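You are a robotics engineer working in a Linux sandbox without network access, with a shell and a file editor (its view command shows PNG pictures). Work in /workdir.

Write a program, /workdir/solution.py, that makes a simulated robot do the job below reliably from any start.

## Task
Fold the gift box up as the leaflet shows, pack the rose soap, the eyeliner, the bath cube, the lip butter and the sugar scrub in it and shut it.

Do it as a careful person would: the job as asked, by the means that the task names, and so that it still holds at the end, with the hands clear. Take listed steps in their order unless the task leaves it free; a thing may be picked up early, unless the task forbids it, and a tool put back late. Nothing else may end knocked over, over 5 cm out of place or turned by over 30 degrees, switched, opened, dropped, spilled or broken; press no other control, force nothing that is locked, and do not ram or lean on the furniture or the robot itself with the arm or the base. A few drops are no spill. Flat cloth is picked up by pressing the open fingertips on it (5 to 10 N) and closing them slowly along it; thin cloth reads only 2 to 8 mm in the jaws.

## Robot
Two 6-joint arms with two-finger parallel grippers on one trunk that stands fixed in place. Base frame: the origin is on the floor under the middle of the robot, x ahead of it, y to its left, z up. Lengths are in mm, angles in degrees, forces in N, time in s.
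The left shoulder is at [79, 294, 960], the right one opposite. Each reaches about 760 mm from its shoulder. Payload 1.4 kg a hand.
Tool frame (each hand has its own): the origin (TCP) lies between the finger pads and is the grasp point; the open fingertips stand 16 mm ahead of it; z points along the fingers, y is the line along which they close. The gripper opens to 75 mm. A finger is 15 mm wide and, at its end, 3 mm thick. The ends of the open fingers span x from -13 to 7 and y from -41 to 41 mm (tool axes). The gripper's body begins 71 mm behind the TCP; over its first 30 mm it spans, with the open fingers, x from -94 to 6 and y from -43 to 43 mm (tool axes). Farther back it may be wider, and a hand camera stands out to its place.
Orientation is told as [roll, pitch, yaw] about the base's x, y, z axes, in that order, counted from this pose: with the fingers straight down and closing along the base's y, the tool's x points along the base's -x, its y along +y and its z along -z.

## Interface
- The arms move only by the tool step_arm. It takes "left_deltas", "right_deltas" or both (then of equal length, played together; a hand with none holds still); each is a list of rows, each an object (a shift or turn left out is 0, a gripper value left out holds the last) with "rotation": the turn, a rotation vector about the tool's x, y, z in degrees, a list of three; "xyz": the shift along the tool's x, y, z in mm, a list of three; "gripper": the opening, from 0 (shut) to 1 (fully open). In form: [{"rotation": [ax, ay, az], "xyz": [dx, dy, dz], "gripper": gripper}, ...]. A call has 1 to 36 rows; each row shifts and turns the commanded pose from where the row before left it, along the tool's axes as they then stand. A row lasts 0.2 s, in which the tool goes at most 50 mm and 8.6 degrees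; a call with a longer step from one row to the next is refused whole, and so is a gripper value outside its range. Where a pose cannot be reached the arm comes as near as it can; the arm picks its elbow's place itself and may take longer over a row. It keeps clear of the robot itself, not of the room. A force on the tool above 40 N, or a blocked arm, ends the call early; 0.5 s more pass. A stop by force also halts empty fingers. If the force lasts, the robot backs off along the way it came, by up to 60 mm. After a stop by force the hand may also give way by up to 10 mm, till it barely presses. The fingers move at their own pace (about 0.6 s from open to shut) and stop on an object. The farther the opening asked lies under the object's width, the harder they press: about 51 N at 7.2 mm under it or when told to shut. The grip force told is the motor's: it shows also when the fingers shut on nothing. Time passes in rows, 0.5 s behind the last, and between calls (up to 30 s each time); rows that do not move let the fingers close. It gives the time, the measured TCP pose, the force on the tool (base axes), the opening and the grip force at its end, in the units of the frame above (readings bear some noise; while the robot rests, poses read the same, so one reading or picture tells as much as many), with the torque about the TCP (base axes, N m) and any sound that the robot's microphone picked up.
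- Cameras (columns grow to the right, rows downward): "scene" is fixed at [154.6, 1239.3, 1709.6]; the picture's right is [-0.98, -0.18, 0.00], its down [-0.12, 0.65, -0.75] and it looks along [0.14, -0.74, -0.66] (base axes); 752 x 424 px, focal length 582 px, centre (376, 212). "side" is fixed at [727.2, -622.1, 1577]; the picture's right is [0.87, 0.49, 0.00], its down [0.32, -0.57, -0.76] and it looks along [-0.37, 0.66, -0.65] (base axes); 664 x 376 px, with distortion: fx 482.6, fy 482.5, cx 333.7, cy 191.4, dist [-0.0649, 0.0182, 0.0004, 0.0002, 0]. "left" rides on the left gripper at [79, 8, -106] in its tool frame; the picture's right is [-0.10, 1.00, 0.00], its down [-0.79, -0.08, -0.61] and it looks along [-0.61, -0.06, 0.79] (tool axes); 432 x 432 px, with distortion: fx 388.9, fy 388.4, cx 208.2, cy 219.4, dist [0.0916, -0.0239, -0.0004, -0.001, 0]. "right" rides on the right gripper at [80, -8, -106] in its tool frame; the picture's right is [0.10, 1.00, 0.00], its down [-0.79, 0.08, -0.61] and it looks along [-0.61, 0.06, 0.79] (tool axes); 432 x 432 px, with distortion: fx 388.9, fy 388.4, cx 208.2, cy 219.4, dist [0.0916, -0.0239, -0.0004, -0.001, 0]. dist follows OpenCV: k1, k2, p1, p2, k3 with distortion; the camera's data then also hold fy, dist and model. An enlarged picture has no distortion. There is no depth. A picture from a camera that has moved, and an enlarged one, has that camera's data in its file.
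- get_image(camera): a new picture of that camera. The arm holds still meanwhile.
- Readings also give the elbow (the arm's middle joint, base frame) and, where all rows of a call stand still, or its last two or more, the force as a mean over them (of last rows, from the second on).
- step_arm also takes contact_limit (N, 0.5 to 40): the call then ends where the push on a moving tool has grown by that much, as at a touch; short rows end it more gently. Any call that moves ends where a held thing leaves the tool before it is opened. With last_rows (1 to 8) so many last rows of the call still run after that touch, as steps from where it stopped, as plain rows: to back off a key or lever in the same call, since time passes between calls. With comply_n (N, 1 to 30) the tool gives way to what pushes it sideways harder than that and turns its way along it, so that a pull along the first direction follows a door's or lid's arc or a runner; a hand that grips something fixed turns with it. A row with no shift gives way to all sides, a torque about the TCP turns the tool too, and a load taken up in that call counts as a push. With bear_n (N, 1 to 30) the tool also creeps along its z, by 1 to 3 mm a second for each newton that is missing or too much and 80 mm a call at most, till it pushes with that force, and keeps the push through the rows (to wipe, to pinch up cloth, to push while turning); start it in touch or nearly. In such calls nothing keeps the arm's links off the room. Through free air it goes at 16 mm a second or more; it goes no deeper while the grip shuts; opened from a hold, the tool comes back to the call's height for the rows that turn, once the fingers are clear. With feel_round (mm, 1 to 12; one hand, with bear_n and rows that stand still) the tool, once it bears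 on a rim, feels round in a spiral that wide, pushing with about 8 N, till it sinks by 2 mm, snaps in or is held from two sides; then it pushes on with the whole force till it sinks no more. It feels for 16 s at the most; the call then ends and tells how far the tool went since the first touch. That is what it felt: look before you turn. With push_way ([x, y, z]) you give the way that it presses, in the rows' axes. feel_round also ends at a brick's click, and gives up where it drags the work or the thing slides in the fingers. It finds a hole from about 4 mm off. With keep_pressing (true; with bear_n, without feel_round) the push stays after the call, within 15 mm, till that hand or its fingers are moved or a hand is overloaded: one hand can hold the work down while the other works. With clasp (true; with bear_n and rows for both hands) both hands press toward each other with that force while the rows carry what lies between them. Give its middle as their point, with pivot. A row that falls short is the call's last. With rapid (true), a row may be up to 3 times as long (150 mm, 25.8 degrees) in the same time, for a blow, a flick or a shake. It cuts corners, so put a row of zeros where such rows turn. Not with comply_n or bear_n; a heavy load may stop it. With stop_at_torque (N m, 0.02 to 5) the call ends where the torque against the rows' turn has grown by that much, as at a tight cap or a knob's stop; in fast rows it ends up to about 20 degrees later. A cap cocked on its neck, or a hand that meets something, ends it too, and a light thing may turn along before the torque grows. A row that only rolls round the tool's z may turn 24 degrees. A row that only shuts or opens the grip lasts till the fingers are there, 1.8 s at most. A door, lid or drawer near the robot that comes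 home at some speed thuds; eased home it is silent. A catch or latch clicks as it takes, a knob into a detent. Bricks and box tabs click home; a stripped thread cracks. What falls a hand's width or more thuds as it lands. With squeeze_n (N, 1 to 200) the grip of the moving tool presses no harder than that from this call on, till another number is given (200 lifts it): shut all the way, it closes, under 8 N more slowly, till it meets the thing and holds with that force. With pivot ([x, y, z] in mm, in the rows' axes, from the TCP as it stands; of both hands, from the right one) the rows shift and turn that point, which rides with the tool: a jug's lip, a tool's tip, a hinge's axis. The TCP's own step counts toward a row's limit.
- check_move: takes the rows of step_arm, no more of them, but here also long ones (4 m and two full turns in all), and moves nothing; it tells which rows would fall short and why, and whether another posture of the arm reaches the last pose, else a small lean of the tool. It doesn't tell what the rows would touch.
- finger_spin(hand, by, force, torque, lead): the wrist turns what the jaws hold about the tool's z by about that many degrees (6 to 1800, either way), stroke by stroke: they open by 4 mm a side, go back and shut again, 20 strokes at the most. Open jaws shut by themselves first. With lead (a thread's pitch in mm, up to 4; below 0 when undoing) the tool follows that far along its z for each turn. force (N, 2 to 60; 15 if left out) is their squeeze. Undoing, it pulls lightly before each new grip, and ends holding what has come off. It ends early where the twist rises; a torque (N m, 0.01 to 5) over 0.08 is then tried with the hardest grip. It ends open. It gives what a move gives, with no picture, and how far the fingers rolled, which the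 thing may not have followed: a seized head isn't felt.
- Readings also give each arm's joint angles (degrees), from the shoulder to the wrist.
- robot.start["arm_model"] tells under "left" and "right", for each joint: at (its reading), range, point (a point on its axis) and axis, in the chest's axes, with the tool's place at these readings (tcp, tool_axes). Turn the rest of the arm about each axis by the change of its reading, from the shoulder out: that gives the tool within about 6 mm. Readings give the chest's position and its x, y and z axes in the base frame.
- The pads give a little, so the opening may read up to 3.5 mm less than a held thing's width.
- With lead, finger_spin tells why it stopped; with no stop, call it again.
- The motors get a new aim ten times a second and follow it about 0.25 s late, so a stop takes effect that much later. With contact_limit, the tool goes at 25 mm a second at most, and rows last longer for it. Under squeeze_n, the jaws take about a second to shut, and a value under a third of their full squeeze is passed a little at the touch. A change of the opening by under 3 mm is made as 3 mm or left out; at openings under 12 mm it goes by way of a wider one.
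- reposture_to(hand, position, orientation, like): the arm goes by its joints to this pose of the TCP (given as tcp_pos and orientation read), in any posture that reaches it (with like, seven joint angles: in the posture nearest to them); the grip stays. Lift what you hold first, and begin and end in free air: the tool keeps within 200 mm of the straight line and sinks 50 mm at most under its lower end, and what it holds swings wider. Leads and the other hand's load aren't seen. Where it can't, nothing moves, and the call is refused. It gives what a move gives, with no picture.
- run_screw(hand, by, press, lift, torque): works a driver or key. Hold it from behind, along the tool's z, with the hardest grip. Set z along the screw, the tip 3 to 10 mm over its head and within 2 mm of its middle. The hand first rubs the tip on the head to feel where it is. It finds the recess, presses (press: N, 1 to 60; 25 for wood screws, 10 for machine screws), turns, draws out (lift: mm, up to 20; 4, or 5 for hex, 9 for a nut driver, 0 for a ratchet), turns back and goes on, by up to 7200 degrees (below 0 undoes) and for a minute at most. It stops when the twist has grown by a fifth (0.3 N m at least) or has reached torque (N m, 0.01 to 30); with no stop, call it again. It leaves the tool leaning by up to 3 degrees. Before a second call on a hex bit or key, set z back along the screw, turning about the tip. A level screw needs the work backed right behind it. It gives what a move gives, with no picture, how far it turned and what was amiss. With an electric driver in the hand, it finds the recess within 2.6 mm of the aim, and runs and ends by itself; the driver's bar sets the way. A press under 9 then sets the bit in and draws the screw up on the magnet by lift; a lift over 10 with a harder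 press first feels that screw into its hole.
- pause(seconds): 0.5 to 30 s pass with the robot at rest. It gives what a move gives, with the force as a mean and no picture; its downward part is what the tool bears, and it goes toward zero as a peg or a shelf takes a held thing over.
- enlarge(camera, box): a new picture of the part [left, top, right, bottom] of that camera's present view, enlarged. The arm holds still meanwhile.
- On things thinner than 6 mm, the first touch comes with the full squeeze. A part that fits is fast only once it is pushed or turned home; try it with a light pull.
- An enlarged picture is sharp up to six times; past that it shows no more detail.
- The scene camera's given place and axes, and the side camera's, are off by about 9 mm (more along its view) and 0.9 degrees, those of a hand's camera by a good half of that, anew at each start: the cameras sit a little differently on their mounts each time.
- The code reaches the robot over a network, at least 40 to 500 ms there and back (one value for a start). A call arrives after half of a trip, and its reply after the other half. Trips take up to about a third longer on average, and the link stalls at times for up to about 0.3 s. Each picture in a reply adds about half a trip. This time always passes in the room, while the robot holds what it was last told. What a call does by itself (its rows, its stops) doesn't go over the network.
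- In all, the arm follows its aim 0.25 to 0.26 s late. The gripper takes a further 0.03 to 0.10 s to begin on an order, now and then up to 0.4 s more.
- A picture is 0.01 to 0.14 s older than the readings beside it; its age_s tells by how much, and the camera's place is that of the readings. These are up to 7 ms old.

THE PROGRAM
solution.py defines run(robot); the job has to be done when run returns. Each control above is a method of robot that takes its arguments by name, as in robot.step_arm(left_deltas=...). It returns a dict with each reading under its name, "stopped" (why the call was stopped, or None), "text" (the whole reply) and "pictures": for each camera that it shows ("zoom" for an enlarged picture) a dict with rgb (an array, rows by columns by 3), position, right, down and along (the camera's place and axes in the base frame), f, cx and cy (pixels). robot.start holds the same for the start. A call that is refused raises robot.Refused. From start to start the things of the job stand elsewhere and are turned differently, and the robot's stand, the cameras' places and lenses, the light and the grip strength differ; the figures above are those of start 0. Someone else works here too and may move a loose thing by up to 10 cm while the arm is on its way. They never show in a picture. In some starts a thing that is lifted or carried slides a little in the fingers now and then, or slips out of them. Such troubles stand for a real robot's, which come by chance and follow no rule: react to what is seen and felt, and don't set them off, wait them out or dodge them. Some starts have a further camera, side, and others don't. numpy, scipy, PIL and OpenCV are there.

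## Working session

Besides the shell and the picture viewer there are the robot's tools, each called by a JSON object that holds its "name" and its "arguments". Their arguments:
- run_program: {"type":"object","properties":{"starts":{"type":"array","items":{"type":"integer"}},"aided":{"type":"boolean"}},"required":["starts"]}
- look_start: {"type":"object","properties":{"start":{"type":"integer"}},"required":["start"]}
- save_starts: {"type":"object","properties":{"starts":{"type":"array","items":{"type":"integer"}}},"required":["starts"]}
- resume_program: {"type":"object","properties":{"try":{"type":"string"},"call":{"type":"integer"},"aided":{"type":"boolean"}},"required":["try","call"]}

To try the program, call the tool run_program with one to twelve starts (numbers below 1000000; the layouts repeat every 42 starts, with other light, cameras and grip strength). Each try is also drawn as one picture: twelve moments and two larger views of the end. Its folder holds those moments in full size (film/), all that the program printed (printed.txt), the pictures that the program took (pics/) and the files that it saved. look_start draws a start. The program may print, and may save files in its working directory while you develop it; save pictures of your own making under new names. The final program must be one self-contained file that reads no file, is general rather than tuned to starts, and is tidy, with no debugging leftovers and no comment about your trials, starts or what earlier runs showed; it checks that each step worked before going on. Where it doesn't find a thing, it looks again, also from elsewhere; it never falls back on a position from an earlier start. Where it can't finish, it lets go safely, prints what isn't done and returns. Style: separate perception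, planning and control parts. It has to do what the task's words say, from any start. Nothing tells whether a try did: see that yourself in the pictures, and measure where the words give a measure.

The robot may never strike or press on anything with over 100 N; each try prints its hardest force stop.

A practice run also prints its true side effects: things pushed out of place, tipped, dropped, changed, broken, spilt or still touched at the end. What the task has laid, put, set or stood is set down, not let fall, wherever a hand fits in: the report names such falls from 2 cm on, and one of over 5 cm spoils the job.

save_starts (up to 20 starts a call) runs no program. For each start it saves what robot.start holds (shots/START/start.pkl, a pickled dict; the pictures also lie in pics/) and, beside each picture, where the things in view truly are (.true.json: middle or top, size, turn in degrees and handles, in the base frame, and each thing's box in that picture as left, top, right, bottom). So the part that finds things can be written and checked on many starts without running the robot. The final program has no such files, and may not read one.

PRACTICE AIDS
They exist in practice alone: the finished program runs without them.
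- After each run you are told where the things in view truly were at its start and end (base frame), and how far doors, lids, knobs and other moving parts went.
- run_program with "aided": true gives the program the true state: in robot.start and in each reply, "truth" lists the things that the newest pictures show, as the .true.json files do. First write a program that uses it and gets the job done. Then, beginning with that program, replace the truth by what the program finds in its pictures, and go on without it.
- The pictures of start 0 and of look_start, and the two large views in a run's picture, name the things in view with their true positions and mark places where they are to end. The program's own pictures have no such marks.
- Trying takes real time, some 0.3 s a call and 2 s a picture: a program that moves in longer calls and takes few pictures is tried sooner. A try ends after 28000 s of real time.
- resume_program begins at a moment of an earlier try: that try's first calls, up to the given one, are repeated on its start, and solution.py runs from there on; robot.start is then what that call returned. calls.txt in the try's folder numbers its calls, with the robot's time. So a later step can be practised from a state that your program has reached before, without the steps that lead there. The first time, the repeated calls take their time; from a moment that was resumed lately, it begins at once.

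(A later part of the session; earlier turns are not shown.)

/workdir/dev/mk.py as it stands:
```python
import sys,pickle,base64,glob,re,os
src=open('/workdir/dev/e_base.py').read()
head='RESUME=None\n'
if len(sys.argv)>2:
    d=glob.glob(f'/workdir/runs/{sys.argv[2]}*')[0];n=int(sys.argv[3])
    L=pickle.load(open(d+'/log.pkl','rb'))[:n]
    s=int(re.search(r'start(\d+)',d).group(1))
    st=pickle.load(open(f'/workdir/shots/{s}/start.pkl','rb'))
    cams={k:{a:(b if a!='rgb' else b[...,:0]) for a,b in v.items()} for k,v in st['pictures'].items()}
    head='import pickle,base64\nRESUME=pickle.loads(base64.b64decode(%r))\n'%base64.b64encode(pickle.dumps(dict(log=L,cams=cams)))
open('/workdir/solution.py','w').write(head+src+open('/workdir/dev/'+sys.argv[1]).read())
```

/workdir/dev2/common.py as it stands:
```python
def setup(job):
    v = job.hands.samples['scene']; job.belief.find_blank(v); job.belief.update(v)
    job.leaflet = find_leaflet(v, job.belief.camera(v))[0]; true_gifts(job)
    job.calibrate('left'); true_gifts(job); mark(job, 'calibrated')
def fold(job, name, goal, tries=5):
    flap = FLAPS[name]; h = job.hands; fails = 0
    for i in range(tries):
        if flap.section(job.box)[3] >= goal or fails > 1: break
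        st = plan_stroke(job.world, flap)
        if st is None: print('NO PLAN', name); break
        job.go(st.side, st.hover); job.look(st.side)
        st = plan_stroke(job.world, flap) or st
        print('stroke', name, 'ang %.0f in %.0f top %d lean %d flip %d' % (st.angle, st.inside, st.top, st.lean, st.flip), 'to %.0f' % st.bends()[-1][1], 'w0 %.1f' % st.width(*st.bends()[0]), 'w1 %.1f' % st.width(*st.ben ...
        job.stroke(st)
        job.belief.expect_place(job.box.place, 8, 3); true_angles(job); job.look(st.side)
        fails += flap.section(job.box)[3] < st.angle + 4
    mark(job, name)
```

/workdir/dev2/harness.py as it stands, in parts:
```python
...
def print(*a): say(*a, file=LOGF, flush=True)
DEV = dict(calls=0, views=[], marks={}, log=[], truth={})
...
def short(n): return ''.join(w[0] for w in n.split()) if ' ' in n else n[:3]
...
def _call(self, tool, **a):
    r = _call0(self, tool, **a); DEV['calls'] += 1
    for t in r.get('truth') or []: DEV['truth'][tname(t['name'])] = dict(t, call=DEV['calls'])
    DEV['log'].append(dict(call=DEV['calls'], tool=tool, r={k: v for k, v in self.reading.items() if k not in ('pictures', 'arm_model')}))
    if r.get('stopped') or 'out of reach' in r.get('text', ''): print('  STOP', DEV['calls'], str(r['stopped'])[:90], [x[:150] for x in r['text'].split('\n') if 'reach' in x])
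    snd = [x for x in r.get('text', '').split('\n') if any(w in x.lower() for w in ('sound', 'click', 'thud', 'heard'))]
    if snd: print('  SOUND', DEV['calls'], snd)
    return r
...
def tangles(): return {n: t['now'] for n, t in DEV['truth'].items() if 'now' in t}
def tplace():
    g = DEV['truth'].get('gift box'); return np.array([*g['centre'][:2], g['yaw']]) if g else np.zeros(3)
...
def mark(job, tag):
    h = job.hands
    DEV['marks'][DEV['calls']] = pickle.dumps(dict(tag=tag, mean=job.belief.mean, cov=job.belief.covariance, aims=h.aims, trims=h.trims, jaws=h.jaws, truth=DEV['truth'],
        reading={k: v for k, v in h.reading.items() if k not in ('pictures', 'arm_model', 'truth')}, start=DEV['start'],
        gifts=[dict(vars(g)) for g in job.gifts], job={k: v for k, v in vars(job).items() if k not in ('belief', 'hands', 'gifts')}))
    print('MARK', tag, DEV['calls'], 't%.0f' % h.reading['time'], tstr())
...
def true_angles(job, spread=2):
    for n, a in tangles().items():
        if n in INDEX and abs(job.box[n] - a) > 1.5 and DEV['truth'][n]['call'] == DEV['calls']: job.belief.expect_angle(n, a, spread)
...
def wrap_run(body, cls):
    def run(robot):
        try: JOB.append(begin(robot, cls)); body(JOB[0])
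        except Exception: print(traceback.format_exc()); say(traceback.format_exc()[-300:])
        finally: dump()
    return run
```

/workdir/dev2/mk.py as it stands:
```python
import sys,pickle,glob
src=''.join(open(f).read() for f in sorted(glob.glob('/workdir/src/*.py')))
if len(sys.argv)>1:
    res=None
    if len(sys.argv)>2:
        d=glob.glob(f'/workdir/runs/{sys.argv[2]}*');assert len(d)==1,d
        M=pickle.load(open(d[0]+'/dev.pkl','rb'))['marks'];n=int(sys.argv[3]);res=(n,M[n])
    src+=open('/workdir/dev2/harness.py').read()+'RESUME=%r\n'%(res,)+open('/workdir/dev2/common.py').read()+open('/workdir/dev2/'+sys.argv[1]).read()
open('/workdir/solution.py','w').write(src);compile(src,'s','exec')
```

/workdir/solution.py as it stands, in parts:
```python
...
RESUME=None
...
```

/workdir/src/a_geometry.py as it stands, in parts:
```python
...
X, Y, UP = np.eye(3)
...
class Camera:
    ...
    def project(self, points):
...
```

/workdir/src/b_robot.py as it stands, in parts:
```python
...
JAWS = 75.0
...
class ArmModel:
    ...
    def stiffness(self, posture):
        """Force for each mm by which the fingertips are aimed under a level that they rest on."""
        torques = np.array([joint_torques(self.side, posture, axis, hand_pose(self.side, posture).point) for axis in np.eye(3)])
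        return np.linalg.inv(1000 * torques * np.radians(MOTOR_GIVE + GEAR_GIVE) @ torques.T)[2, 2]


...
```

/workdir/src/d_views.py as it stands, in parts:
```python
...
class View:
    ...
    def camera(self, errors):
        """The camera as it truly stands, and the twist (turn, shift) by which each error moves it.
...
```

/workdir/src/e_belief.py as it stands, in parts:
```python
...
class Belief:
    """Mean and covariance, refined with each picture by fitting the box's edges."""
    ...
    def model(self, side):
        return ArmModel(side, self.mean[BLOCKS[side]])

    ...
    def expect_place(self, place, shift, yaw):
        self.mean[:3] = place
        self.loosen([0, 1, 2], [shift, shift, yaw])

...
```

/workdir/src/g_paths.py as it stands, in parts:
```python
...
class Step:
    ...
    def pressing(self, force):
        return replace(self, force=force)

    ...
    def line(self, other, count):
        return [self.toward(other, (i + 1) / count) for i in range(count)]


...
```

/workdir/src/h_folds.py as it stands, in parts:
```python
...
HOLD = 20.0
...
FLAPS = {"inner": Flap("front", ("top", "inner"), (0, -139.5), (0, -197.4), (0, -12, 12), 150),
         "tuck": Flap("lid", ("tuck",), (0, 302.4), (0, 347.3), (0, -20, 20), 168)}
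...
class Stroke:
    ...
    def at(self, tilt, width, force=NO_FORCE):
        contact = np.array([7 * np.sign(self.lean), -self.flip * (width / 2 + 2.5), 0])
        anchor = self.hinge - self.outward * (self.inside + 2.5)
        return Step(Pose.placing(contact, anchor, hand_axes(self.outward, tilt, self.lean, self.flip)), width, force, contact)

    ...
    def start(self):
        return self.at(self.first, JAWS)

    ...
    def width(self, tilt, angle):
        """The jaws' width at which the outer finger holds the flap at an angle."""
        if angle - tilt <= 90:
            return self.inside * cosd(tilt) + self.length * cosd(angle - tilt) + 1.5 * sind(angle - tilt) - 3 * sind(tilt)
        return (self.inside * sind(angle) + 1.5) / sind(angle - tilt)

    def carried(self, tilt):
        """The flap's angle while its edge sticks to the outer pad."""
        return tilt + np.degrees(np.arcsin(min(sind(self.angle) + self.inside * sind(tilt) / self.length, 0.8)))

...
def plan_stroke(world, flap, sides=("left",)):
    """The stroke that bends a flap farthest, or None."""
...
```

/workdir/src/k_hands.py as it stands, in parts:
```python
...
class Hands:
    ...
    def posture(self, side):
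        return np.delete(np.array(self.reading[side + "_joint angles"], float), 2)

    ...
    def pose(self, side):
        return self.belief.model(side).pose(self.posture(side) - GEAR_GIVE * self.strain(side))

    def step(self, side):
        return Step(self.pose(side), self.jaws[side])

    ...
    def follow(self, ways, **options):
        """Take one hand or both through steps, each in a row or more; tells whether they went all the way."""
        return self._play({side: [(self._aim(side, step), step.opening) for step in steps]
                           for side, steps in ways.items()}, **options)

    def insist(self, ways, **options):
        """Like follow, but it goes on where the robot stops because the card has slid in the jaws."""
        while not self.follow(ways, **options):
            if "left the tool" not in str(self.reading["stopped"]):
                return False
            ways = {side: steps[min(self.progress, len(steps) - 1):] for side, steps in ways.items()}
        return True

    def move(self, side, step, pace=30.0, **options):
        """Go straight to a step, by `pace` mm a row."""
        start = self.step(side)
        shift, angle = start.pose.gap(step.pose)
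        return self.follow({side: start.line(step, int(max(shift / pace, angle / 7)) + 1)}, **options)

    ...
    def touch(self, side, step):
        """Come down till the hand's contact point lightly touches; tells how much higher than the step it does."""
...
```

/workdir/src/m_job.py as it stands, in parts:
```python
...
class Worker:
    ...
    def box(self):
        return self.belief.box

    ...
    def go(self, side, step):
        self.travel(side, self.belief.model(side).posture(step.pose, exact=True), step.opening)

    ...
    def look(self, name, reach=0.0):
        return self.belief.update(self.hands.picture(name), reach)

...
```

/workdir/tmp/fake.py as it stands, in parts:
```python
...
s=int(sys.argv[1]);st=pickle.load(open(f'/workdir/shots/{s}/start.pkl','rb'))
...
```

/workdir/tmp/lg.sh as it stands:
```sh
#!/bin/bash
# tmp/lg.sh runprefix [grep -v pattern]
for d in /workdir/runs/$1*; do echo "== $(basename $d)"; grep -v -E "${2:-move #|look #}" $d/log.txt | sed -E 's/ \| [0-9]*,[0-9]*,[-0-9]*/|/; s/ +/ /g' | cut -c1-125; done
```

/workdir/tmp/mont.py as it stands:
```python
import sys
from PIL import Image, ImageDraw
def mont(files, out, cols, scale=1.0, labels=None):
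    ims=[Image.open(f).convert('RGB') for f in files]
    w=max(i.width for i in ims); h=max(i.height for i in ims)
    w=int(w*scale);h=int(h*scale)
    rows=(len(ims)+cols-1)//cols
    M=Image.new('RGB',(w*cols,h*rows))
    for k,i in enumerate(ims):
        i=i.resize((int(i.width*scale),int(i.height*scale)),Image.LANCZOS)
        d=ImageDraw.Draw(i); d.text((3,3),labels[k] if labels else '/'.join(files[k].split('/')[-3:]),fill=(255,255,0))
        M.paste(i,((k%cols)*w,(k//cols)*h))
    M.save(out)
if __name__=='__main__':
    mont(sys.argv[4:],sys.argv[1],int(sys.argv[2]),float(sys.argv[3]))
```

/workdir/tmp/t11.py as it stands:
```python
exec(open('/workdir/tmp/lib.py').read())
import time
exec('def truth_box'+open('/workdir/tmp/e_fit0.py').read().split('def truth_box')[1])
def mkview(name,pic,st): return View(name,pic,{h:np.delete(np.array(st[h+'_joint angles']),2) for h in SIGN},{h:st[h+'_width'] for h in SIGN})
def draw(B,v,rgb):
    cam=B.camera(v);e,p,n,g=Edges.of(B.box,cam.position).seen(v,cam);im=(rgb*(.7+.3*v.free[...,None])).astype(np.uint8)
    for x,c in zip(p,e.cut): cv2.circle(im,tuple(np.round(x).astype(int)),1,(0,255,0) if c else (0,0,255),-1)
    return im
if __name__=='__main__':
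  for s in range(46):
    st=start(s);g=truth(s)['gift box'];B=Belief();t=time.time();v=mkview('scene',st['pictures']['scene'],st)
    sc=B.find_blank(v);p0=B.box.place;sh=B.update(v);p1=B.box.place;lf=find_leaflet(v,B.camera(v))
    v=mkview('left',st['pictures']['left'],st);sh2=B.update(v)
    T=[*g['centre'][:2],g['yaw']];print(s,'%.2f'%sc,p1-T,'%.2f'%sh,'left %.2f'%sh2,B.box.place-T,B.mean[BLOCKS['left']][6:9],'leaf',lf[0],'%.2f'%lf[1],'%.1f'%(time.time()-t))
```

```bash
cd /workdir; tmp/lg.sh 026 'move #|look #|touch #|MARK'
```

```text
== 026_start15
stroke left side ang 0 in 15 top 50 lean 0 flip 1 to 62 w0 68.0 w1 59.5
 stroke #17 t32 l [-108.1 -0.2 0.6] tilt-1.6 F [-2 1 26] w64.2/47 g7| 
 insist #18 t36 l [-85. 0.9 20.1] tilt49.1 F [-1 -2 14] w33.2/34 g0| ls=10
 insist #19 t39 l [-107.2 0.1 73. ] tilt-2.1 F [ 2 1 -2] w75.0/75 g0| ls=10
stroke left side ang 10 in 16 top 50 lean 0 flip 1 to 138 w0 68.3 w1 11.2
 insist #25 t51 l [-70.3 5.7 11.2] tilt50.2 F [ 1 -1 14] w4.3/5 g0| ls=16
 insist #26 t54 l [-103.5 1.3 77.4] tilt0.2 F [ 2 0 -1] w75.0/75 g0| ls=16
stroke right side ang 0 in 15 top 60 lean 0 flip 1 to 74 w0 68.0 w1 56.7
 stroke #33 t71 l [104.5 -0.2 2.7] tilt-2.6 F [ 3 0 22] w64.8/47 g11| ls=16
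 insist #34 t75 l [79.1 -2.8 19.9] tilt57.7 F [ 2 3 13] w30.1/31 g0| ls=16 rs=5
 insist #35 t78 l [104.9 -1.9 75.7] tilt-2.5 F [-4 2 -1] w74.7/75 g0| ls=16 rs=5
stroke right side ang 5 in 15 top 60 lean 0 flip 1 to 79 w0 68.1 w1 55.6
 stroke #44 t93 l [102.5 -1.3 3.3] tilt-2.6 F [-1 1 21] w66.3/47 g12| ls=16 rs=5
 insist #45 t97 l [76. -5.9 20.3] tilt57.9 F [ 3 3 10] w30.7/29 g0| ls=16 rs=16
 insist #46 t100 l [104.1 0.8 74.8] tilt-2.0 F [-4 1 0] w75.0/75 g0| ls=16 rs=16
stroke inner ang 0 in 10 top 60 lean 0 flip -1 to 69 w0 68.0 w1 59.9
 stroke #54 t116 l [ 0.1 -162.7 3.3] tilt-2.3 F [ 3 -2 23] w67.6/52 g13| ls=16 rs=16
 STOP 55 stopped in row 16 (left hand): the held thing left the tool; the commanded pose is now the []
 insist #55 t120 l [ 2.6 -141. 25.3] tilt58.0 F [0 0 1] w39.1/39 g0| inn=20 ls=16 rs=16 top=4
 insist #57 t125 l [ -1.3 -164.3 64.1] tilt-4.7 F [-4 2 0] w75.0/75 g0| inn=20 ls=16 rs=16 top=4
stroke left wing ang -0 in 23 top 50 lean -15 flip -1 to 142 w0 68.0 w1 15.4
 stroke #66 t142 l [-94. 243.7 4. ] tilt-1.3 F [-1 0 22] w65.1/39 g10| ls=16 rs=16
 insist #67 t148 l [-66.2 239.4 8.6] tilt50.3 F [-4 2 13] w0.0/0 g35| ls=16 rs=16
 insist #68 t151 l [-94.4 240.3 80.5] tilt-2.0 F [ 2 0 -1] w75.0/75 g0| inn=20 ls=16
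stroke left wing ang -0 in 23 top 45 lean 0 flip 1 to 137 w0 68.0 w1 16.9
 stroke #76 t169 l [-90.8 213.6 3.4] tilt-2.1 F [ 2 0 20] w65.1/39 g12| ls=16 rs=16
 insist #77 t173 l [-71.2 211.9 17.3] tilt43.9 F [ 2 3 12] w26.7/23 g0| ls=16 rs=16
 insist #78 t176 l [-92.9 207.4 78.5] tilt-1.7 F [ 2 3 -1] w75.0/75 g0| ls=16 rs=16
stroke right wing ang -0 in 23 top 60 lean 0 flip -1 to 160 w0 68.0 w1 9.4
 stroke #89 t193 l [ 90.8 263.1 4.7] tilt-2.4 F [-1 0 15] w64.8/39 g9| inn=20 rs=16
 insist #90 t199 l [ 57.7 272.2 7.7] tilt59.0 F [-1 0 18] w0.0/0 g18| ls=16 rs=16
 insist #91 t203 l [ 94.4 257.7 82.3] tilt-1.7 F [-1 0 0] w74.4/75 g0| inn=20 rs=16
stroke right wing ang -0 in 23 top 60 lean 0 flip -1 to 160 w0 68.0 w1 9.4
 stroke #101 t218 l [ 90.3 237.7 4.3] tilt-2.6 F [ 2 3 19] w64.5/39 g8| ls=16 rs=16
 insist #102 t224 l [ 56.8 245.6 6.4] tilt59.6 F [ 3 0 16] w0.0/0 g44| ls=16 rs=16
 insist #103 t228 l [ 94.5 233.8 79.1] tilt-1.7 F [2 2 0] w75.0/75 g0| inn=20 rs=16
stroke tuck ang 0 in 23 top 60 lean 0 flip 1 to 168 w0 68.0 w1 6.6
 stroke #113 t245 l [ 0.3 318.4 5.4] tilt-2.0 F [ 2 2 17] w63.9/39 g8| inn=20 rs=16
 insist #114 t251 l [ 3.5 290. 4.7] tilt59.1 F [-4 0 28] w0.0/0 g44| ls=16 rs=16
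 insist #115 t255 l [ 1.6 317.3 80.7] tilt-1.8 F [-2 -3 0] w74.7/75 g0| inn=20
stroke tuck ang 0 in 23 top 60 lean 0 flip 1 to 168 w0 68.0 w1 6.6
 stroke #126 t271 l [ 1.5 319.5 4.7] tilt-1.9 F [ 2 2 16] w64.8/39 g15| inn=20 rs=16
 insist #127 t278 l [ 1.1 299. 24.7] tilt64.8 F [-5 8 31] w43.7/0 g12| ls=16 rs=16 tuc=80
 STOP 128 stopped in row 2 (left hand): the held thing left the tool; the commanded pose is now the []
 insist #128 t279 l [ 3. 297.3 30. ] tilt63.3 F [-2 0 2] w37.8/38 g0| inn=20 rs=16 tuc=42
 insist #129 t283 l [ 1.7 321.6 65.5] tilt-4.8 F [2 2 0] w74.7/75 g0| inn=20 tuc=42
== 026_start18
stroke left side ang -0 in 15 top 50 lean -15 flip 1 to 62 w0 68.0 w1 59.5
 stroke #17 t34 l [-105.8 29. 4.5] tilt-1.7 F [ 0 -1 20] w65.5/47 g8| 
 insist #18 t37 l [-82.3 34.5 21.5] tilt48.5 F [-2 -3 11] w34.9/33 g0| ls=2
 insist #19 t40 l [-105.9 27.6 78.3] tilt-2.0 F [3 0 0] w74.9/75 g0| ls=2
stroke left side ang 3 in 15 top 55 lean -15 flip 1 to 71 w0 68.1 w1 57.6
 stroke #26 t52 l [-112.3 27. 2.3] tilt-1.1 F [-1 2 24] w65.5/47 g11| ls=2
 STOP 27 stopped in row 15 (left hand): the held thing left the tool; the commanded pose is now the []
 insist #27 t56 l [-88.6 30.4 24.4] tilt55.2 F [ 3 -1 -3] w32.8/33 g0| ls=26
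 insist #29 t60 l [-104.7 31.5 69.8] tilt-3.2 F [ 2 0 -2] w74.5/75 g0| ls=25
stroke right side ang 0 in 15 top 60 lean 0 flip -1 to 74 w0 68.0 w1 56.7
 stroke #38 t74 l [102.3 3.8 3.7] tilt-2.7 F [ 1 -1 20] w66.6/47 g13| ls=25
 insist #39 t78 l [80.3 6.5 18.2] tilt58.3 F [ 2 0 12] w30.2/30 g0| ls=25 rs=14
 insist #40 t81 l [102.2 0.2 78.6] tilt-2.3 F [-4 -1 0] w74.9/75 g0| ls=25 rs=14
stroke inner ang 0 in 10 top 60 lean 0 flip -1 to 69 w0 68.0 w1 59.9
 stroke #50 t97 l [ -15.5 -162.6 3.1] tilt-2.6 F [ 1 0 24] w67.3/52 g9| ls=25 rs=14
 insist #51 t100 l [ -5.6 -142.9 28.2] tilt59.3 F [ 0 -6 14] w46.4/38 g10| inn=53 ls=25 rs=14 top=9
 insist #52 t104 l [ -19.9 -159.6 72.9] tilt-2.5 F [-4 4 0] w74.9/75 g0| inn=23 ls=25 rs=14 top=3
stroke left wing ang 0 in 23 top 45 lean 0 flip -1 to 137 w0 68.0 w1 16.9
 stroke #59 t117 l [-91.7 238.2 3.3] tilt-2.1 F [-1 1 18] w65.9/39 g8| ls=25 rs=14
 insist #60 t120 l [-60.6 230.9 18.4] tilt41.0 F [-1 0 5] w27.7/23 g0| ls=25 rs=14
 insist #61 t124 l [-94.1 239.5 77.6] tilt-2.1 F [ 2 0 -1] w74.9/75 g0| ls=25 rs=14
stroke left wing ang 0 in 23 top 45 lean 0 flip -1 to 137 w0 68.0 w1 16.9
 stroke #71 t138 l [-95. 236.7 0.4] tilt-1.4 F [ 0 -2 24] w65.9/39 g8| ls=25 rs=14
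 insist #72 t141 l [-64.5 231.2 16.4] tilt42.3 F [2 2 6] w24.5/23 g0| ls=25 lw=8 rs=14
 insist #73 t144 l [-94. 235.1 73.9] tilt-2.1 F [2 0 0] w74.5/75 g0| ls=25 lw=8 rs=14
stroke right wing ang -0 in 23 top 55 lean 0 flip 1 to 160 w0 68.0 w1 9.6
 stroke #83 t159 l [ 88.7 237.9 2.9] tilt-2.7 F [ 2 0 24] w67.0/39 g7| ls=25 lw=8 rs=14
 insist #84 t165 l [ 57.7 237.2 5.4] tilt55.6 F [ 3 0 15] w0.0/0 g1| ls=25 lw=8 rs=14 rw=8
 insist #85 t168 l [ 87.4 236.2 75.7] tilt-2.1 F [0 0 0] w74.9/75 g0| ls=25 lw=8 rs=14 rw=8
stroke right wing ang 9 in 23 top 55 lean 0 flip 1 to 160 w0 68.2 w1 9.8
 insist #92 t180 l [ 70. 240.1 22.8] tilt60.3 F [ 3 0 18] w40.3/4 g9| ls=25 lw=8 rs=14 rw=65
 insist #93 t183 l [ 89.6 234.5 74.7] tilt0.2 F [-3 0 -1] w74.9/75 g0| ls=25 lw=8 rs=14 rw=36
stroke tuck ang 0 in 23 top 60 lean 0 flip 1 to 168 w0 68.0 w1 6.6
 stroke #102 t199 l [-20.6 318.8 3.6] tilt-2.2 F [ 2 -2 22] w66.6/39 g10| ls=25 lw=8 rs=14 rw=36
 insist #103 t205 l [-20. 287.8 29.6] tilt62.7 F [ 4 -2 31] w43.9/0 g11| ls=25 lw=8 rs=14 rw=36 tuc=105
 STOP 104 stopped in row 2 (left hand): the held thing left the tool; the commanded pose is now the []
 insist #104 t206 l [-18.7 293.2 33.1] tilt63.2 F [1 0 1] w37.8/38 g0| ls=25 lw=8 rs=14 rw=36 tuc=55
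 insist #105 t210 l [-25.9 316.9 64.2] tilt-4.6 F [-2 -1 0] w74.9/75 g0| ls=25 lw=8 rs=14 rw=36 tuc=55
== 026_start25
stroke left side ang -0 in 15 top 45 lean 0 flip 1 to 56 w0 68.0 w1 60.8
 stroke #18 t28 l [-103.5 -0.2 -3.5] tilt-3.1 F [ 0 0 17] w68.5/47 g9| 
 insist #19 t31 l [-80.2 10.5 3.3] tilt41.9 F [-5 -1 6] w33.4/33 g0| 
 insist #20 t34 l [-101.9 0.1 67.9] tilt-2.5 F [2 0 0] w74.8/75 g0| 
stroke left side ang -0 in 15 top 45 lean 0 flip 1 to 56 w0 68.0 w1 60.8
 stroke #31 t49 l [-102.7 0.3 -2.5] tilt-2.6 F [ 0 0 17] w69.2/47 g14| 
 insist #32 t52 l [-75.6 8.5 5.9] tilt41.2 F [-3 -1 5] w35.4/33 g0| 
 insist #33 t55 l [-101.2 -2.7 72.2] tilt-2.1 F [2 0 0] w75.0/75 g0| 
stroke right side ang 0 in 15 top 60 lean 0 flip -1 to 74 w0 68.0 w1 56.7
 stroke #44 t71 l [108.5 1.5 -1.6] tilt-1.6 F [ 2 0 22] w58.0/47 g11| 
 insist #45 t75 l [86.4 -0.9 25. ] tilt60.3 F [-3 0 19] w33.8/35 g0| rs=6
 insist #46 t78 l [115.2 -0.9 72.8] tilt-2.1 F [-5 0 0] w74.5/75 g0| rs=6
stroke right side ang 6 in 15 top 60 lean 0 flip -1 to 138 w0 68.2 w1 17.5
 stroke #52 t88 l [106. 1.8 -1. ] tilt-1.8 F [ 0 0 21] w62.8/47 g11| rs=6
 insist #53 t92 l [80.6 -0.2 22.8] tilt59.9 F [ 4 1 12] w32.9/31 g0| rs=21
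 insist #54 t95 l [108.7 -1.4 71.3] tilt-2.2 F [-5 0 0] w75.0/75 g0| rs=21
stroke inner ang -0 in 10 top 60 lean 0 flip -1 to 69 w0 68.0 w1 59.9
 stroke #61 t109 l [ -0.4 -165.4 2.6] tilt-2.6 F [ 1 0 22] w69.7/52 g13| rs=21
 insist #62 t112 l [ 0.6 -142.5 23.5] tilt58.2 F [ 3 -7 17] w46.7/36 g9| inn=55 rs=21 top=7
 insist #63 t116 l [ -2.1 -165.6 72.3] tilt-2.4 F [-6 3 0] w75.0/75 g0| inn=26 rs=21 top=4
stroke left wing ang -0 in 23 top 45 lean 0 flip -1 to 137 w0 68.0 w1 16.9
 stroke #71 t130 l [-93.7 235.2 0.9] tilt-1.5 F [ 0 0 23] w63.9/39 g11| rs=21
 insist #72 t134 l [-70.2 233.7 14.7] tilt43.1 F [ 1 1 15] w23.2/24 g0| rs=21
 insist #73 t137 l [-94.7 236.9 72.9] tilt-1.8 F [2 1 0] w75.0/75 g0| rs=21
stroke left wing ang 0 in 23 top 45 lean 0 flip -1 to 137 w0 68.0 w1 16.9
 stroke #81 t149 l [-95.3 238. 2. ] tilt-1.7 F [ 0 0 18] w63.9/39 g10| rs=21
 insist #82 t152 l [-71.3 233. 16.3] tilt43.1 F [-3 3 10] w26.5/24 g0| rs=21
 insist #83 t155 l [-94.6 238.2 75.5] tilt-2.2 F [-3 0 0] w75.0/75 g0| rs=21
stroke right wing ang -0 in 23 top 60 lean 0 flip -1 to 160 w0 68.0 w1 9.4
 stroke #91 t171 l [ 89. 260.4 1.5] tilt-3.0 F [ 2 3 21] w67.2/39 g13| rs=21
 insist #92 t177 l [ 55.2 266.1 3. ] tilt59.2 F [ 1 -3 19] w0.0/0 g38| rs=21 rw=4
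 insist #93 t180 l [ 91.4 263.3 75.5] tilt-1.9 F [2 1 1] w75.0/75 g0| rs=21 rw=4
stroke right wing ang 4 in 23 top 60 lean 0 flip -1 to 160 w0 68.1 w1 9.4
 stroke #101 t193 l [ 90.1 262.5 1.7] tilt-2.8 F [ 1 3 21] w67.2/39 g13| rs=21 rw=5
 insist #102 t198 l [ 66.8 268.2 22.8] tilt64.4 F [-1 -3 26] w42.3/0 g9| rs=21 rw=101
 STOP 103 stopped in row 2 (left hand): the held thing left the tool; the commanded pose is now the []
 insist #103 t200 l [ 67. 262.3 28. ] tilt63.0 F [0 0 1] w37.0/37 g0| rs=21 rw=54
 insist #104 t203 l [ 87.2 264.4 61.3] tilt-4.3 F [-5 -3 0] w75.0/75 g0| rs=21 rw=54
stroke tuck ang 0 in 23 top 60 lean 0 flip 1 to 168 w0 68.0 w1 6.6
 stroke #112 t217 l [-20.5 317.7 2.7] tilt-2.4 F [ 2 1 20] w66.0/39 g12| rs=21 rw=54
 STOP 113 stopped in row 25 (left hand): the arm was blocked; the commanded pose is now the measured []
 insist #113 t222 l [-23.7 286.9 27.9] tilt62.3 F [-2 0 2] w40.0/40 g0| rs=21 rw=54 tuc=50
```

```bash
cd /workdir
cat >> dev2/harness.py <<'E'
def snap(job, name, tag, box=None):
    h = job.hands; r = h._call('enlarge', camera=name, box=box) if box else h._call('get_image', camera=name)
    DEV['snaps'] = DEV.get('snaps', 0) + 1
    cv2.imwrite('s%03d_%s.png' % (DEV['snaps'], tag), r['pictures']['zoom' if box else name]['rgb'][..., ::-1])
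E
python3 - <<'E'
exec(open('/workdir/tmp/t11.py').read().split('if __name__')[0])
st=start(18);v=mkview('left',st['pictures']['left'],st);B=Belief();c=B.camera(v);p=B.model('left').pose(v.postures['left'])
for w in (75,50): print([c.project(p.at([0,s*w/2,0])) for s in (-1,1)])
E
cat > dev2/x3.py <<'E'
def probe(job, name):
    flap = FLAPS[name]; h = job.hands
    st = plan_stroke(job.world, flap); job.go(st.side, st.hover); job.look(st.side)
    st = plan_stroke(job.world, flap) or st; side = st.side
    print('probe', name, 'ang %.0f in %.0f top %d lean %d flip %d' % (st.angle, st.inside, st.top, st.lean, st.flip))
    dz = h.touch(side, st.start); st = replace(st, hinge=st.hinge + UP * dz); print('  dz %.1f K %.1f' % (dz, job.belief.model(side).stiffness(h.posture(side))))
    pressed = st.start.pressing(-HOLD * UP); tag = short(name); box = [70, 110, 330, 260]
    h.follow({side: st.start.pressing(-7 * UP).line(pressed, 2) + [pressed]}); snap(job, side, tag + '_press', box)
    h.follow({side: [replace(pressed, opening=st.length - 12)] * 3}, squeeze_n=10); snap(job, side, tag + '_sq', box)
    last = st.first
    for t, sq in ((2, 10), (8, 10), (16, 12), (28, 15), (40, 18)):
        w = h.width(side)
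        if w < st.length - 9: break
        ins = max(w + 1.5 - st.length, 0) if last < 0 else ins
        s2 = replace(st, inside=ins) if last < 0 else s2
        h.insist({side: [replace(s2.at(x, s2.width(x, s2.carried(max(x, 0))), -HOLD * UP), opening=st.length - 12) for x in np.linspace(last, t, 4)[1:]]}, squeeze_n=sq)
        snap(job, side, tag + '_%d' % t, box); last = t
    h.move(side, replace(h.step(side), opening=JAWS), squeeze_n=200); h.move(side, st.hover)
    job.belief.expect_place(job.box.place, 8, 3); true_angles(job); job.look(side); mark(job, name)
def body(job):
    if RESUME is None: setup(job)
    for name in ('left side', 'right side', 'left wing', 'right wing'): probe(job, name)
run = wrap_run(body, Folder)
E
python3 dev2/mk.py x3.py && python3 tmp/fake.py 18; tail -12 tmp/log.txt; rm -f tmp/s0*.png
```

```text
[array([111.5, 195.5]), array([310.1, 179.3])]
[array([144. , 192.9]), array([275.9, 182.2])]
  probe #36 t42 l [-118.2  219.8  -13.5] tilt3.1 F [ 0  0 -1] w75.0/75 g0 | 385,137,7 
  probe #38 t43 l [-118.2  219.8  -13.5] tilt3.1 F [ 0  0 -1] w33.4/33 g0 | 385,137,7 
  move #41 t45 l [-91.8 237.   66.2] tilt-2.3 F [ 0  0 -1] w75.0/75 g0 | 385,137,7 
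MARK left wing 41 t45 385,137,7 
probe right wing ang -0 in 23 top 60 lean -15 flip 1
  move #43 t48 l [ 91.6 218.8  12.3] tilt-2.3 F [ 0  0 -1] w75.0/75 g0 | 385,137,7 
  touch #44 t50 l [ 91.6 218.8  -1.3] tilt-2.3 F [ 0  0 -1] w75.0/75 g0 | 385,137,7 
  dz -10.6 K 1.2
  probe #48 t54 l [ 92.6 190.6 -31.4] tilt-1.8 F [ 0  0 -1] w75.0/75 g0 | 385,137,7 
  probe #50 t55 l [ 92.6 190.6 -31.4] tilt-1.8 F [ 0  0 -1] w33.4/33 g0 | 385,137,7 
  move #53 t57 l [ 91.6 218.8  64.7] tilt-2.3 F [ 0  0 -1] w75.0/75 g0 | 385,137,7 
MARK right wing 53 t57 385,137,7 
```

{"name": "run_program", "arguments": {"starts": [15,25], "aided": true}}

```text
start 15: the program ran to its end; ended at 132 s after 96 calls; force stops 1, the hardest at 40 N; side effects: none; picture: runs/027_start15/film.png
truly, at the start (base frame, mm): gift box middle [384.0, 291.0, 741.0], turned 13.0 degrees; rose soap middle [316.0, 18.0, 750.0], turned 108.0 degrees; gift box inside top [384.0, 293.0, 743.0], turned 13.0 degrees; eyeliner middle [429.0, 28.0, 749.0], turned 93.0 degrees; bath cube middle [584.0, -106.0, 750.0], turned -43.0 degrees; lip butter middle [569.0, 66.0, 749.0], turned 31.0 degrees; sugar scrub middle [632.0, -24.0, 750.0], turned -46.0 degrees; gift box left front ear middle [304.0, 157.0, 741.0], turned to -0.0 degrees (shut 90.0, open 0.0); gift box left side middle [278.0, 267.0, 741.0], turned to -0.0 degrees (shut 90.0, open 0.0); gift box front wall middle [409.0, 181.0, 741.0], turned to -0.0 degrees (shut 90.0, open 0.0); gift box wall top middle [416.0, 152.0, 741.0], turned to -0.0 degrees (shut 90.0, open 0.0); gift box inner wall middle [423.0, 123.0, 741.0], turned to -0.0 degrees (shut 90.0, open 0.0); gift box right front ear middle [514.0, 206.0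, 741.0], turned to -0.0 degrees (shut 90.0, open 0.0); gift box left back ear middle [253.0, 377.0, 741.0], turned to 0.0 degrees (shut 90.0, open 0.0); gift box right side middle [489.0, 316.0, 741.0], turned to -0.0 degrees (shut 90.0, open 0.0); gift box back wall middle [359.0, 402.0, 741.0], turned to -0.0 degrees (shut 90.0, open 0.0)
truly, at the end (base frame, mm): gift box middle [376.0, 289.0, 742.0], turned 13.0 degrees; rose soap middle [316.0, 18.0, 750.0], turned 108.0 degrees; gift box inside top [375.0, 291.0, 743.0], turned 13.0 degrees; eyeliner middle [429.0, 28.0, 749.0], turned 93.0 degrees; bath cube middle [584.0, -106.0, 750.0], turned -43.0 degrees; lip butter middle [569.0, 66.0, 749.0], turned 31.0 degrees; sugar scrub middle [632.0, -24.0, 750.0], turned -46.0 degrees; gift box right lid wing middle [420.0, 530.0, 742.0], turned to 0.1 degrees (shut 90.0, open 0.0); gift box lid middle [326.0, 505.0, 741.0], turned to 0.0 degrees (shut 90.0, open 0.0); gift box lid flap middle [302.0, 605.0, 742.0], turned to 0.1 degrees (shut 90.0, open 0.0); gift box right back ear middle [455.0, 423.0, 747.0], turned to 0.0 degrees (shut 90.0, open 0.0); gift box back wall middle [350.0, 400.0, 742.0], turned to -0.0 degrees (shut 90.0, open 0.0); gift box left lid wing middle [230.0, 486.0, 742.0], turned to 2.7 degrees (shut 90.0, open 0.0); gift box left back ear middle [245.0, 374.0, 742.0], turned to 0.0 degrees (shut 90.0, open 0.0); gift box right side middle [480.0, 314.0, 747.0], turned to 12.5 degrees (shut 90.0, open 0.0); gift box inner wall middle [415.0, 121.0, 742.0], turned to -0.0 degrees (shut 90.0, open 0.0)
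truly, parts that move: gift box left front ear turns from 90 (shut) to 0 (open) degrees: -0 at the start, -0 to -0 on the way, 0 at the end; gift box left side turns from 90 (shut) to 0 (open) degrees: -0 at the start, -0 to 5.5 on the way, 0 at the end; gift box front wall turns from 90 (shut) to 0 (open) degrees: -0 at the start, -0 to 0.1 on the way, 0.1 at the end; gift box wall top turns from 90 (shut) to 0 (open) degrees: -0 at the start, -0 to -0 on the way, -0 at the end; gift box inner wall turns from 90 (shut) to 0 (open) degrees: -0 at the start, -0 to -0 on the way, -0 at the end; gift box right front ear turns from 90 (shut) to 0 (open) degrees: -0 at the start, -0 to -0 on the way, 0 at the end; gift box left back ear turns from 90 (shut) to 0 (open) degrees: 0 at the start, 0 to 0 on the way, 0 at the end; gift box right side turns from 90 (shut) to 0 (open) degrees: -0 at the start, -0 to 22.9 on the way, 12.5 at the end

start 25: the program ran to its end; ended at 116 s after 93 calls; force stops 0; side effects: none; picture: runs/027_start25/film.png
truly, at the start (base frame, mm): gift box middle [401.0, 240.0, 741.0], turned 8.0 degrees; rose soap middle [475.0, -130.0, 750.0], turned -96.0 degrees; gift box inside top [400.0, 241.0, 743.0], turned 8.0 degrees; eyeliner middle [336.0, -89.0, 749.0], turned -113.0 degrees; bath cube middle [533.0, 3.0, 750.0], turned 110.0 degrees; lip butter middle [653.0, -27.0, 749.0], turned 146.0 degrees; sugar scrub middle [591.0, -150.0, 750.0], turned 171.0 degrees; gift box left side middle [293.0, 225.0, 741.0], turned to -0.0 degrees (shut 90.0, open 0.0); gift box left front ear middle [309.0, 114.0, 741.0], turned to -0.0 degrees (shut 90.0, open 0.0); gift box front wall middle [416.0, 128.0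, 741.0], turned to -0.0 degrees (shut 90.0, open 0.0); gift box wall top middle [420.0, 98.0, 741.0], turned to -0.0 degrees (shut 90.0, open 0.0); gift box inner wall middle [424.0, 69.0, 741.0], turned to -0.0 degrees (shut 90.0, open 0.0); gift box left back ear middle [278.0, 337.0, 741.0], turned to 0.0 degrees (shut 90.0, open 0.0); gift box back wall middle [385.0, 352.0, 741.0], turned to -0.0 degrees (shut 90.0, open 0.0); gift box right side middle [508.0, 255.0, 741.0], turned to -0.0 degrees (shut 90.0, open 0.0); gift box right front ear middle [523.0, 143.0, 741.0], turned to -0.0 degrees (shut 90.0, open 0.0)
truly, at the end (base frame, mm): gift box middle [397.0, 239.0, 742.0], turned 8.0 degrees; rose soap middle [475.0, -130.0, 750.0], turned -96.0 degrees; gift box inside top [396.0, 241.0, 743.0], turned 8.0 degrees; eyeliner middle [336.0, -89.0, 749.0], turned -113.0 degrees; bath cube middle [533.0, 3.0, 750.0], turned 110.0 degrees; lip butter middle [653.0, -27.0, 749.0], turned 146.0 degrees; sugar scrub middle [591.0, -150.0, 750.0], turned 171.0 degrees; gift box right lid wing middle [464.0, 475.0, 742.0], turned to 2.6 degrees (shut 90.0, open 0.0); gift box lid middle [367.0, 459.0, 741.0], turned to 0.0 degrees (shut 90.0, open 0.0); gift box lid flap middle [354.0, 561.0, 742.0], turned to 0.1 degrees (shut 90.0, open 0.0); gift box right back ear middle [488.0, 365.0, 747.0], turned to 0.0 degrees (shut 90.0, open 0.0); gift box back wall middle [382.0, 351.0, 742.0], turned to -0.0 degrees (shut 90.0, open 0.0); gift box left lid wing middle [270.0, 449.0, 742.0], turned to 0.1 degrees (shut 90.0, open 0.0); gift box left back ear middle [275.0, 336.0, 742.0], turned to 0.0 degrees (shut 90.0, open 0.0); gift box right side middle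 [503.0, 253.0, 747.0], turned to 12.4 degrees (shut 90.0, open 0.0); box leaflet middle [732.0, 312.0, 873.0], turned -91.0 degrees
truly, parts that move: gift box left side turns from 90 (shut) to 0 (open) degrees: -0 at the start, -0 to 7.8 on the way, 0 at the end; gift box left front ear turns from 90 (shut) to 0 (open) degrees: -0 at the start, -0 to -0 on the way, 0 at the end; gift box front wall turns from 90 (shut) to 0 (open) degrees: -0 at the start, -0 to 0.2 on the way, 0.2 at the end; gift box wall top turns from 90 (shut) to 0 (open) degrees: -0 at the start, -0 to -0 on the way, -0 at the end; gift box inner wall turns from 90 (shut) to 0 (open) degrees: -0 at the start, -0 to -0 on the way, -0 at the end; gift box left back ear turns from 90 (shut) to 0 (open) degrees: 0 at the start, 0 to 0 on the way, 0 at the end; gift box back wall turns from 90 (shut) to 0 (open) degrees: -0 at the start, -0.1 to -0 on the way, -0 at the end; gift box right side turns from 90 (shut) to 0 (open) degrees: -0 at the start, -0 to 22.9 on the way, 12.4 at the end
```

```bash
cd /workdir; cat > tmp/steps.py <<'E'
import sys,pickle,glob,numpy as np
for d in sorted(glob.glob(f'/workdir/runs/{sys.argv[1]}*')):
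    print('==',d[-12:]); L=pickle.load(open(d+'/dev.pkl','rb'))['log']
    for l in L:
        r=l['r']
        if l['tool']!='enlarge': continue
        T={t['name'][9:]:t for t in r.get('truth') or []}
        print(l['call'],'t%.1f'%r['time'],'w%.1f g%.0f'%(r['left_width'],r['left_grip_force']),np.round(r['left_wrist_force']).astype(int),' '.join('%s=%.1f'%(n,t['now']) for n,t in T.items() if abs(t.get('now',0))>.25))
E
python3 tmp/steps.py 027; grep -h -E "probe [lr]|dz|STOP" runs/027*/log.txt; ls runs/027_start25/*.png; python3 -c "
from PIL import Image;import glob
print(Image.open(glob.glob('/workdir/runs/027_start25/s001*')[0]).size)"
```

```text
== /027_start15
17 t25.7 w74.4 g0 [ 5  2 28] 
19 t32.4 w62.0 g8 [-1  1 25] 
21 t34.2 w61.7 g8 [-2  0 24] left side=5.5
23 t36.6 w47.4 g0 [-1  1 21] 
25 t38.4 w40.9 g0 [ 2 -1 20] 
38 t56.6 w75.0 g0 [ 0  1 20] 
40 t63.3 w65.4 g13 [-1  0 21] 
42 t65.1 w65.4 g11 [ 3 -1 22] right side=5.5
44 t66.9 w64.8 g9 [ 3  0 22] right side=13.4
46 t69.2 w63.9 g14 [-1  2 22] right side=22.9
48 t71.8 w42.5 g0 [-1  2 15] right side=12.5
61 t86.7 w74.7 g0 [ 1  1 20] right side=12.5
63 t88.1 w67.6 g3 [-1  1 22] right side=12.5
65 t89.5 w65.7 g6 [-3  4 20] left lid wing=0.8 right side=12.5
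67 t91.5 w64.8 g8 [-2  3 37] left lid wing=15.6 right side=12.5
69 t93.1 w73.2 g0 [ 1 -2 18] left lid wing=2.7 right side=12.5
71 t95.2 w38.8 g0 [ 0  6 21] left lid wing=2.7 right side=12.5
73 t96.9 w31.6 g0 [ 0  4 18] left lid wing=2.7 right side=12.5
85 t114.2 w74.7 g0 [ 2  4 21] left lid wing=2.7 right side=12.5
87 t121.0 w66.7 g9 [-1  1 18] left lid wing=2.7 right side=12.5
89 t122.9 w66.3 g8 [ 2  3 20] right lid wing=7.6 left lid wing=2.7 right side=12.5
91 t125.4 w51.5 g0 [ 1  2 21] left lid wing=2.7 right side=12.5
93 t127.7 w32.5 g0 [ 0  1 19] left lid wing=2.7 right side=12.5
== /027_start25
21 t23.7 w75.0 g0 [ 1 -1 17] 
23 t29.9 w70.8 g6 [ 1  0 16] 
25 t31.8 w68.5 g10 [-1 -1 22] left side=7.8
27 t34.7 w42.3 g0 [ 0 -1  8] 
37 t47.9 w74.8 g0 [-5  0 22] 
39 t54.1 w65.1 g7 [ 2  1 23] 
41 t55.6 w65.1 g6 [ 2  0 24] right side=5.9
43 t57.5 w64.4 g10 [ 3  0 24] right side=13.2
45 t59.4 w63.7 g8 [ 1  2 24] right side=22.9
47 t61.3 w45.1 g0 [-2  0 23] right side=12.4
49 t62.7 w40.9 g0 [ 2  3 16] right side=12.4
60 t74.4 w74.8 g0 [-1  2 17] right side=12.4
62 t80.6 w64.9 g11 [ 1  4 15] right side=12.4
64 t82.0 w64.6 g10 [-5  2 25] left lid wing=6.6 right side=12.4
66 t83.3 w64.2 g8 [-3  3 23] left lid wing=14.4 right side=12.4
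68 t84.8 w47.1 g0 [-1  1 18] right side=12.4
70 t86.2 w34.0 g0 [-2  3 13] right side=12.4
80 t99.6 w74.8 g0 [ 1  3 22] right side=12.4
82 t105.8 w66.9 g7 [ 0  3 23] right side=12.4
84 t107.2 w66.7 g6 [ 2  2 22] right lid wing=7.4 right side=12.4
86 t109.1 w65.8 g10 [ 2  2 22] right lid wing=16.3 right side=12.4
88 t111.2 w49.0 g0 [-1  0 22] right lid wing=2.6 right side=12.4
90 t112.7 w35.0 g0 [-1  0 20] right lid wing=2.6 right side=12.4
probe left side ang -0 in 15 top 50 lean 0 flip 1
  dz 1.1 K 7.0
probe right side ang 0 in 15 top 60 lean 0 flip 1
  dz 1.0 K 1.3
probe left wing ang -0 in 23 top 50 lean 0 flip -1
  dz 2.1 K 5.5
  STOP 60 None ["left hand out of reach, approached as far as the arm can: row 2 (row 2: the arm would meet the robot's body; short by 6.0 mm and 1.0 degrees)"]
  STOP 62 None ["left hand out of reach, approached as far as the arm can: row 1 (row 1: the arm would meet the robot's body; short by 26.0 mm and 6.0 degrees)"]
  STOP 64 None ["left hand out of reach, approached as far as the arm can: row 1 (row 1: the arm would meet the robot's body; short by 13.0 mm and 4.0 degrees)"]
  STOP 68 stopped in row 3 (left hand): the force on the tool passed its limit at 40 N (the readings []
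probe right wing ang -0 in 23 top 60 lean 0 flip -1
  dz 2.0 K 1.2
probe left side ang -0 in 15 top 45 lean 0 flip 1
  dz -4.1 K 5.3
probe right side ang 0 in 15 top 60 lean 0 flip 1
  dz -1.5 K 1.2
probe left wing ang -0 in 23 top 45 lean 0 flip -1
  dz 1.3 K 4.7
probe right wing ang -0 in 23 top 55 lean 0 flip -1
  dz -0.4 K 1.2
runs/027_start25/film.png
runs/027_start25/s001_ls_press.png
runs/027_start25/s002_ls_sq.png
runs/027_start25/s003_ls_2.png
runs/027_start25/s004_ls_8.png
runs/027_start25/s005_rs_press.png
runs/027_start25/s006_rs_sq.png
runs/027_start25/s007_rs_2.png
runs/027_start25/s008_rs_8.png
runs/027_start25/s009_rs_16.png
runs/027_start25/s010_rs_28.png
runs/027_start25/s011_rs_40.png
runs/027_start25/s012_lw_press.png
runs/027_start25/s013_lw_sq.png
runs/027_start25/s014_lw_2.png
runs/027_start25/s015_lw_8.png
runs/027_start25/s016_lw_16.png
runs/027_start25/s017_lw_28.png
runs/027_start25/s018_rw_press.png
runs/027_start25/s019_rw_sq.png
runs/027_start25/s020_rw_2.png
runs/027_start25/s021_rw_8.png
runs/027_start25/s022_rw_16.png
runs/027_start25/s023_rw_28.png
(432, 432)
```

```bash
cd /workdir; R=runs/027_start25; python3 tmp/mont.py tmp/m.png 3 1 $R/s005* $R/s006* $R/s007* $R/s008* $R/s009* $R/s010*
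```

```text
(no output)
```

View /workdir/tmp/m.png

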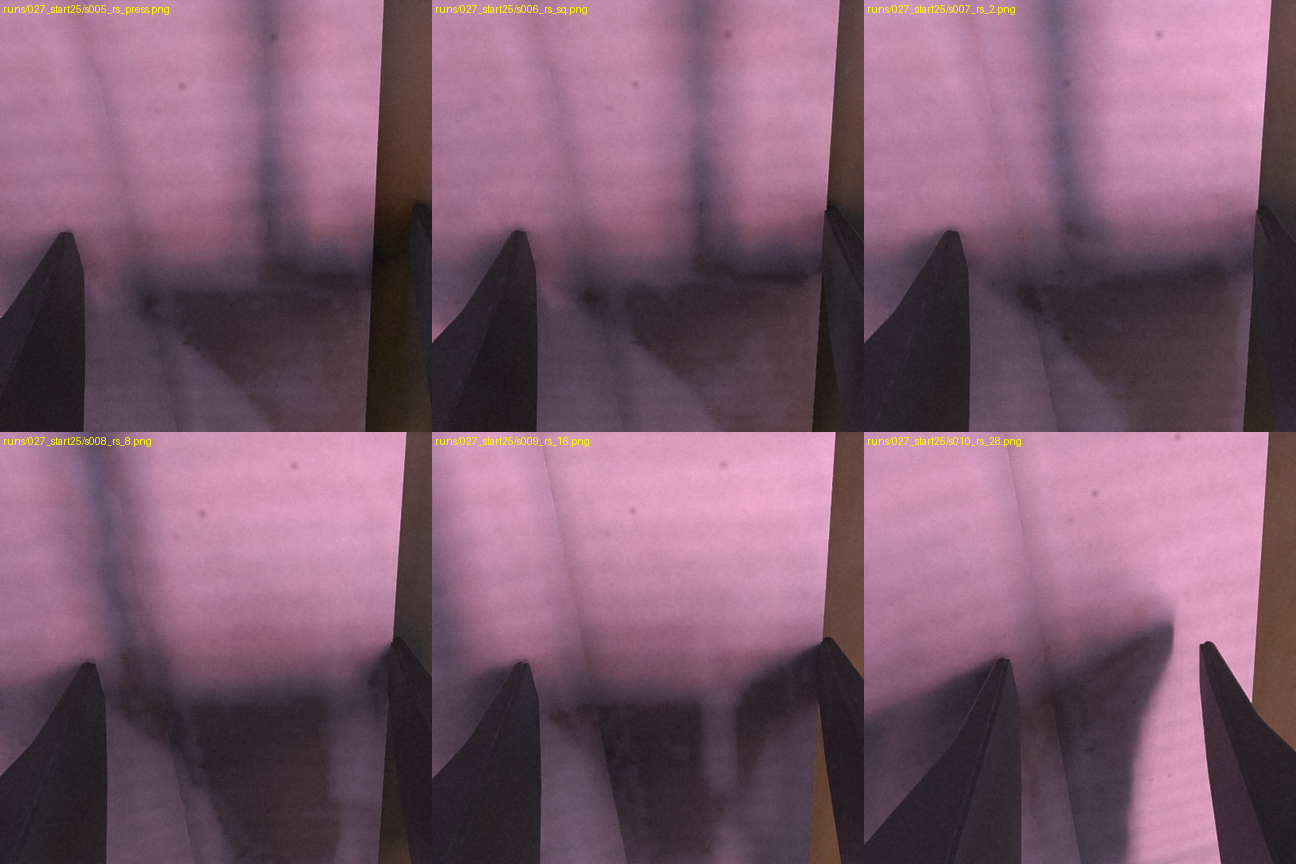

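```bash
cd /workdir; cat > dev2/x3.py <<'E'
def probe(job, name, sqs):
    flap = FLAPS[name]; h = job.hands
    st = plan_stroke(job.world, flap)
    if st is None: return print('no plan', name)
    job.go(st.side, st.hover); job.look(st.side)
    st = plan_stroke(job.world, flap) or st; side = st.side
    dz = h.touch(side, st.start); st = replace(st, hinge=st.hinge + UP * dz)
    print('probe', name, sqs, 'ang %.0f in %.0f top %d lean %d flip %d' % (st.angle, st.inside, st.top, st.lean, st.flip), 'dz %.1f K %.1f' % (dz, job.belief.model(side).stiffness(h.posture(side))))
    pressed = st.start.pressing(-HOLD * UP); out = []
    def note(t): out.append('%d:w%.1f g%.0f F%.0f a%.1f' % (t, h.width(side), h.reading['left_grip_force'], h.reading['left_wrist_force'][2], tangles().get(name, -9)))
    h.follow({side: st.start.pressing(-7 * UP).line(pressed, 2) + [pressed]})
    h.follow({side: [replace(pressed, opening=st.length - 12)]}, squeeze_n=sqs[0]); note(-2)
    last = st.first
    for t, sq in zip((2, 8, 16, 28, 40), sqs[1:]):
        w = h.width(side)
        if w < st.length - 9: break
        s2 = replace(st, inside=max(w + 1.5 - st.length, 0)) if last < 0 else s2
        h.insist({side: [replace(s2.at(x, s2.width(x, s2.carried(max(x, 0))), -HOLD * UP), opening=st.length - 12) for x in np.linspace(last, t, 4)[1:]]}, squeeze_n=sq)
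        note(t); last = t
    h.move(side, replace(h.step(side), opening=JAWS), squeeze_n=200); h.move(side, st.hover); note(99); print('   ', ' | '.join(out))
    job.belief.expect_place(job.box.place, 8, 3); true_angles(job); job.look(side)
def body(job):
    global VERBOSE
    VERBOSE = 0
    if RESUME is None: setup(job)
    k = int(tplace()[1]) % 3
    S = [(10, 18, 18, 24, 30, 36), (10, 25, 25, 30, 36, 42), (18, 18, 32, 32, 40, 50)]
    for i, name in enumerate(('left side', 'right side', 'left wing', 'right wing', 'tuck')): probe(job, name, S[(i + k) % 3])
run = wrap_run(body, Folder)
E
python3 dev2/mk.py x3.py && python3 tmp/fake.py 18; tail -4 tmp/log.txt
```

```text
probe right wing (18, 18, 32, 32, 40, 50) ang -0 in 23 top 60 lean -15 flip 1 dz -10.6 K 1.2
    -2:w33.4 g0 F-1 a-9.0 | 99:w75.0 g0 F-1 a-9.0
probe tuck (10, 18, 18, 24, 30, 36) ang 0 in 23 top 60 lean 0 flip 1 dz -9.2 K 1.9
    -2:w32.9 g0 F-1 a-9.0 | 99:w75.0 g0 F-1 a-9.0
```

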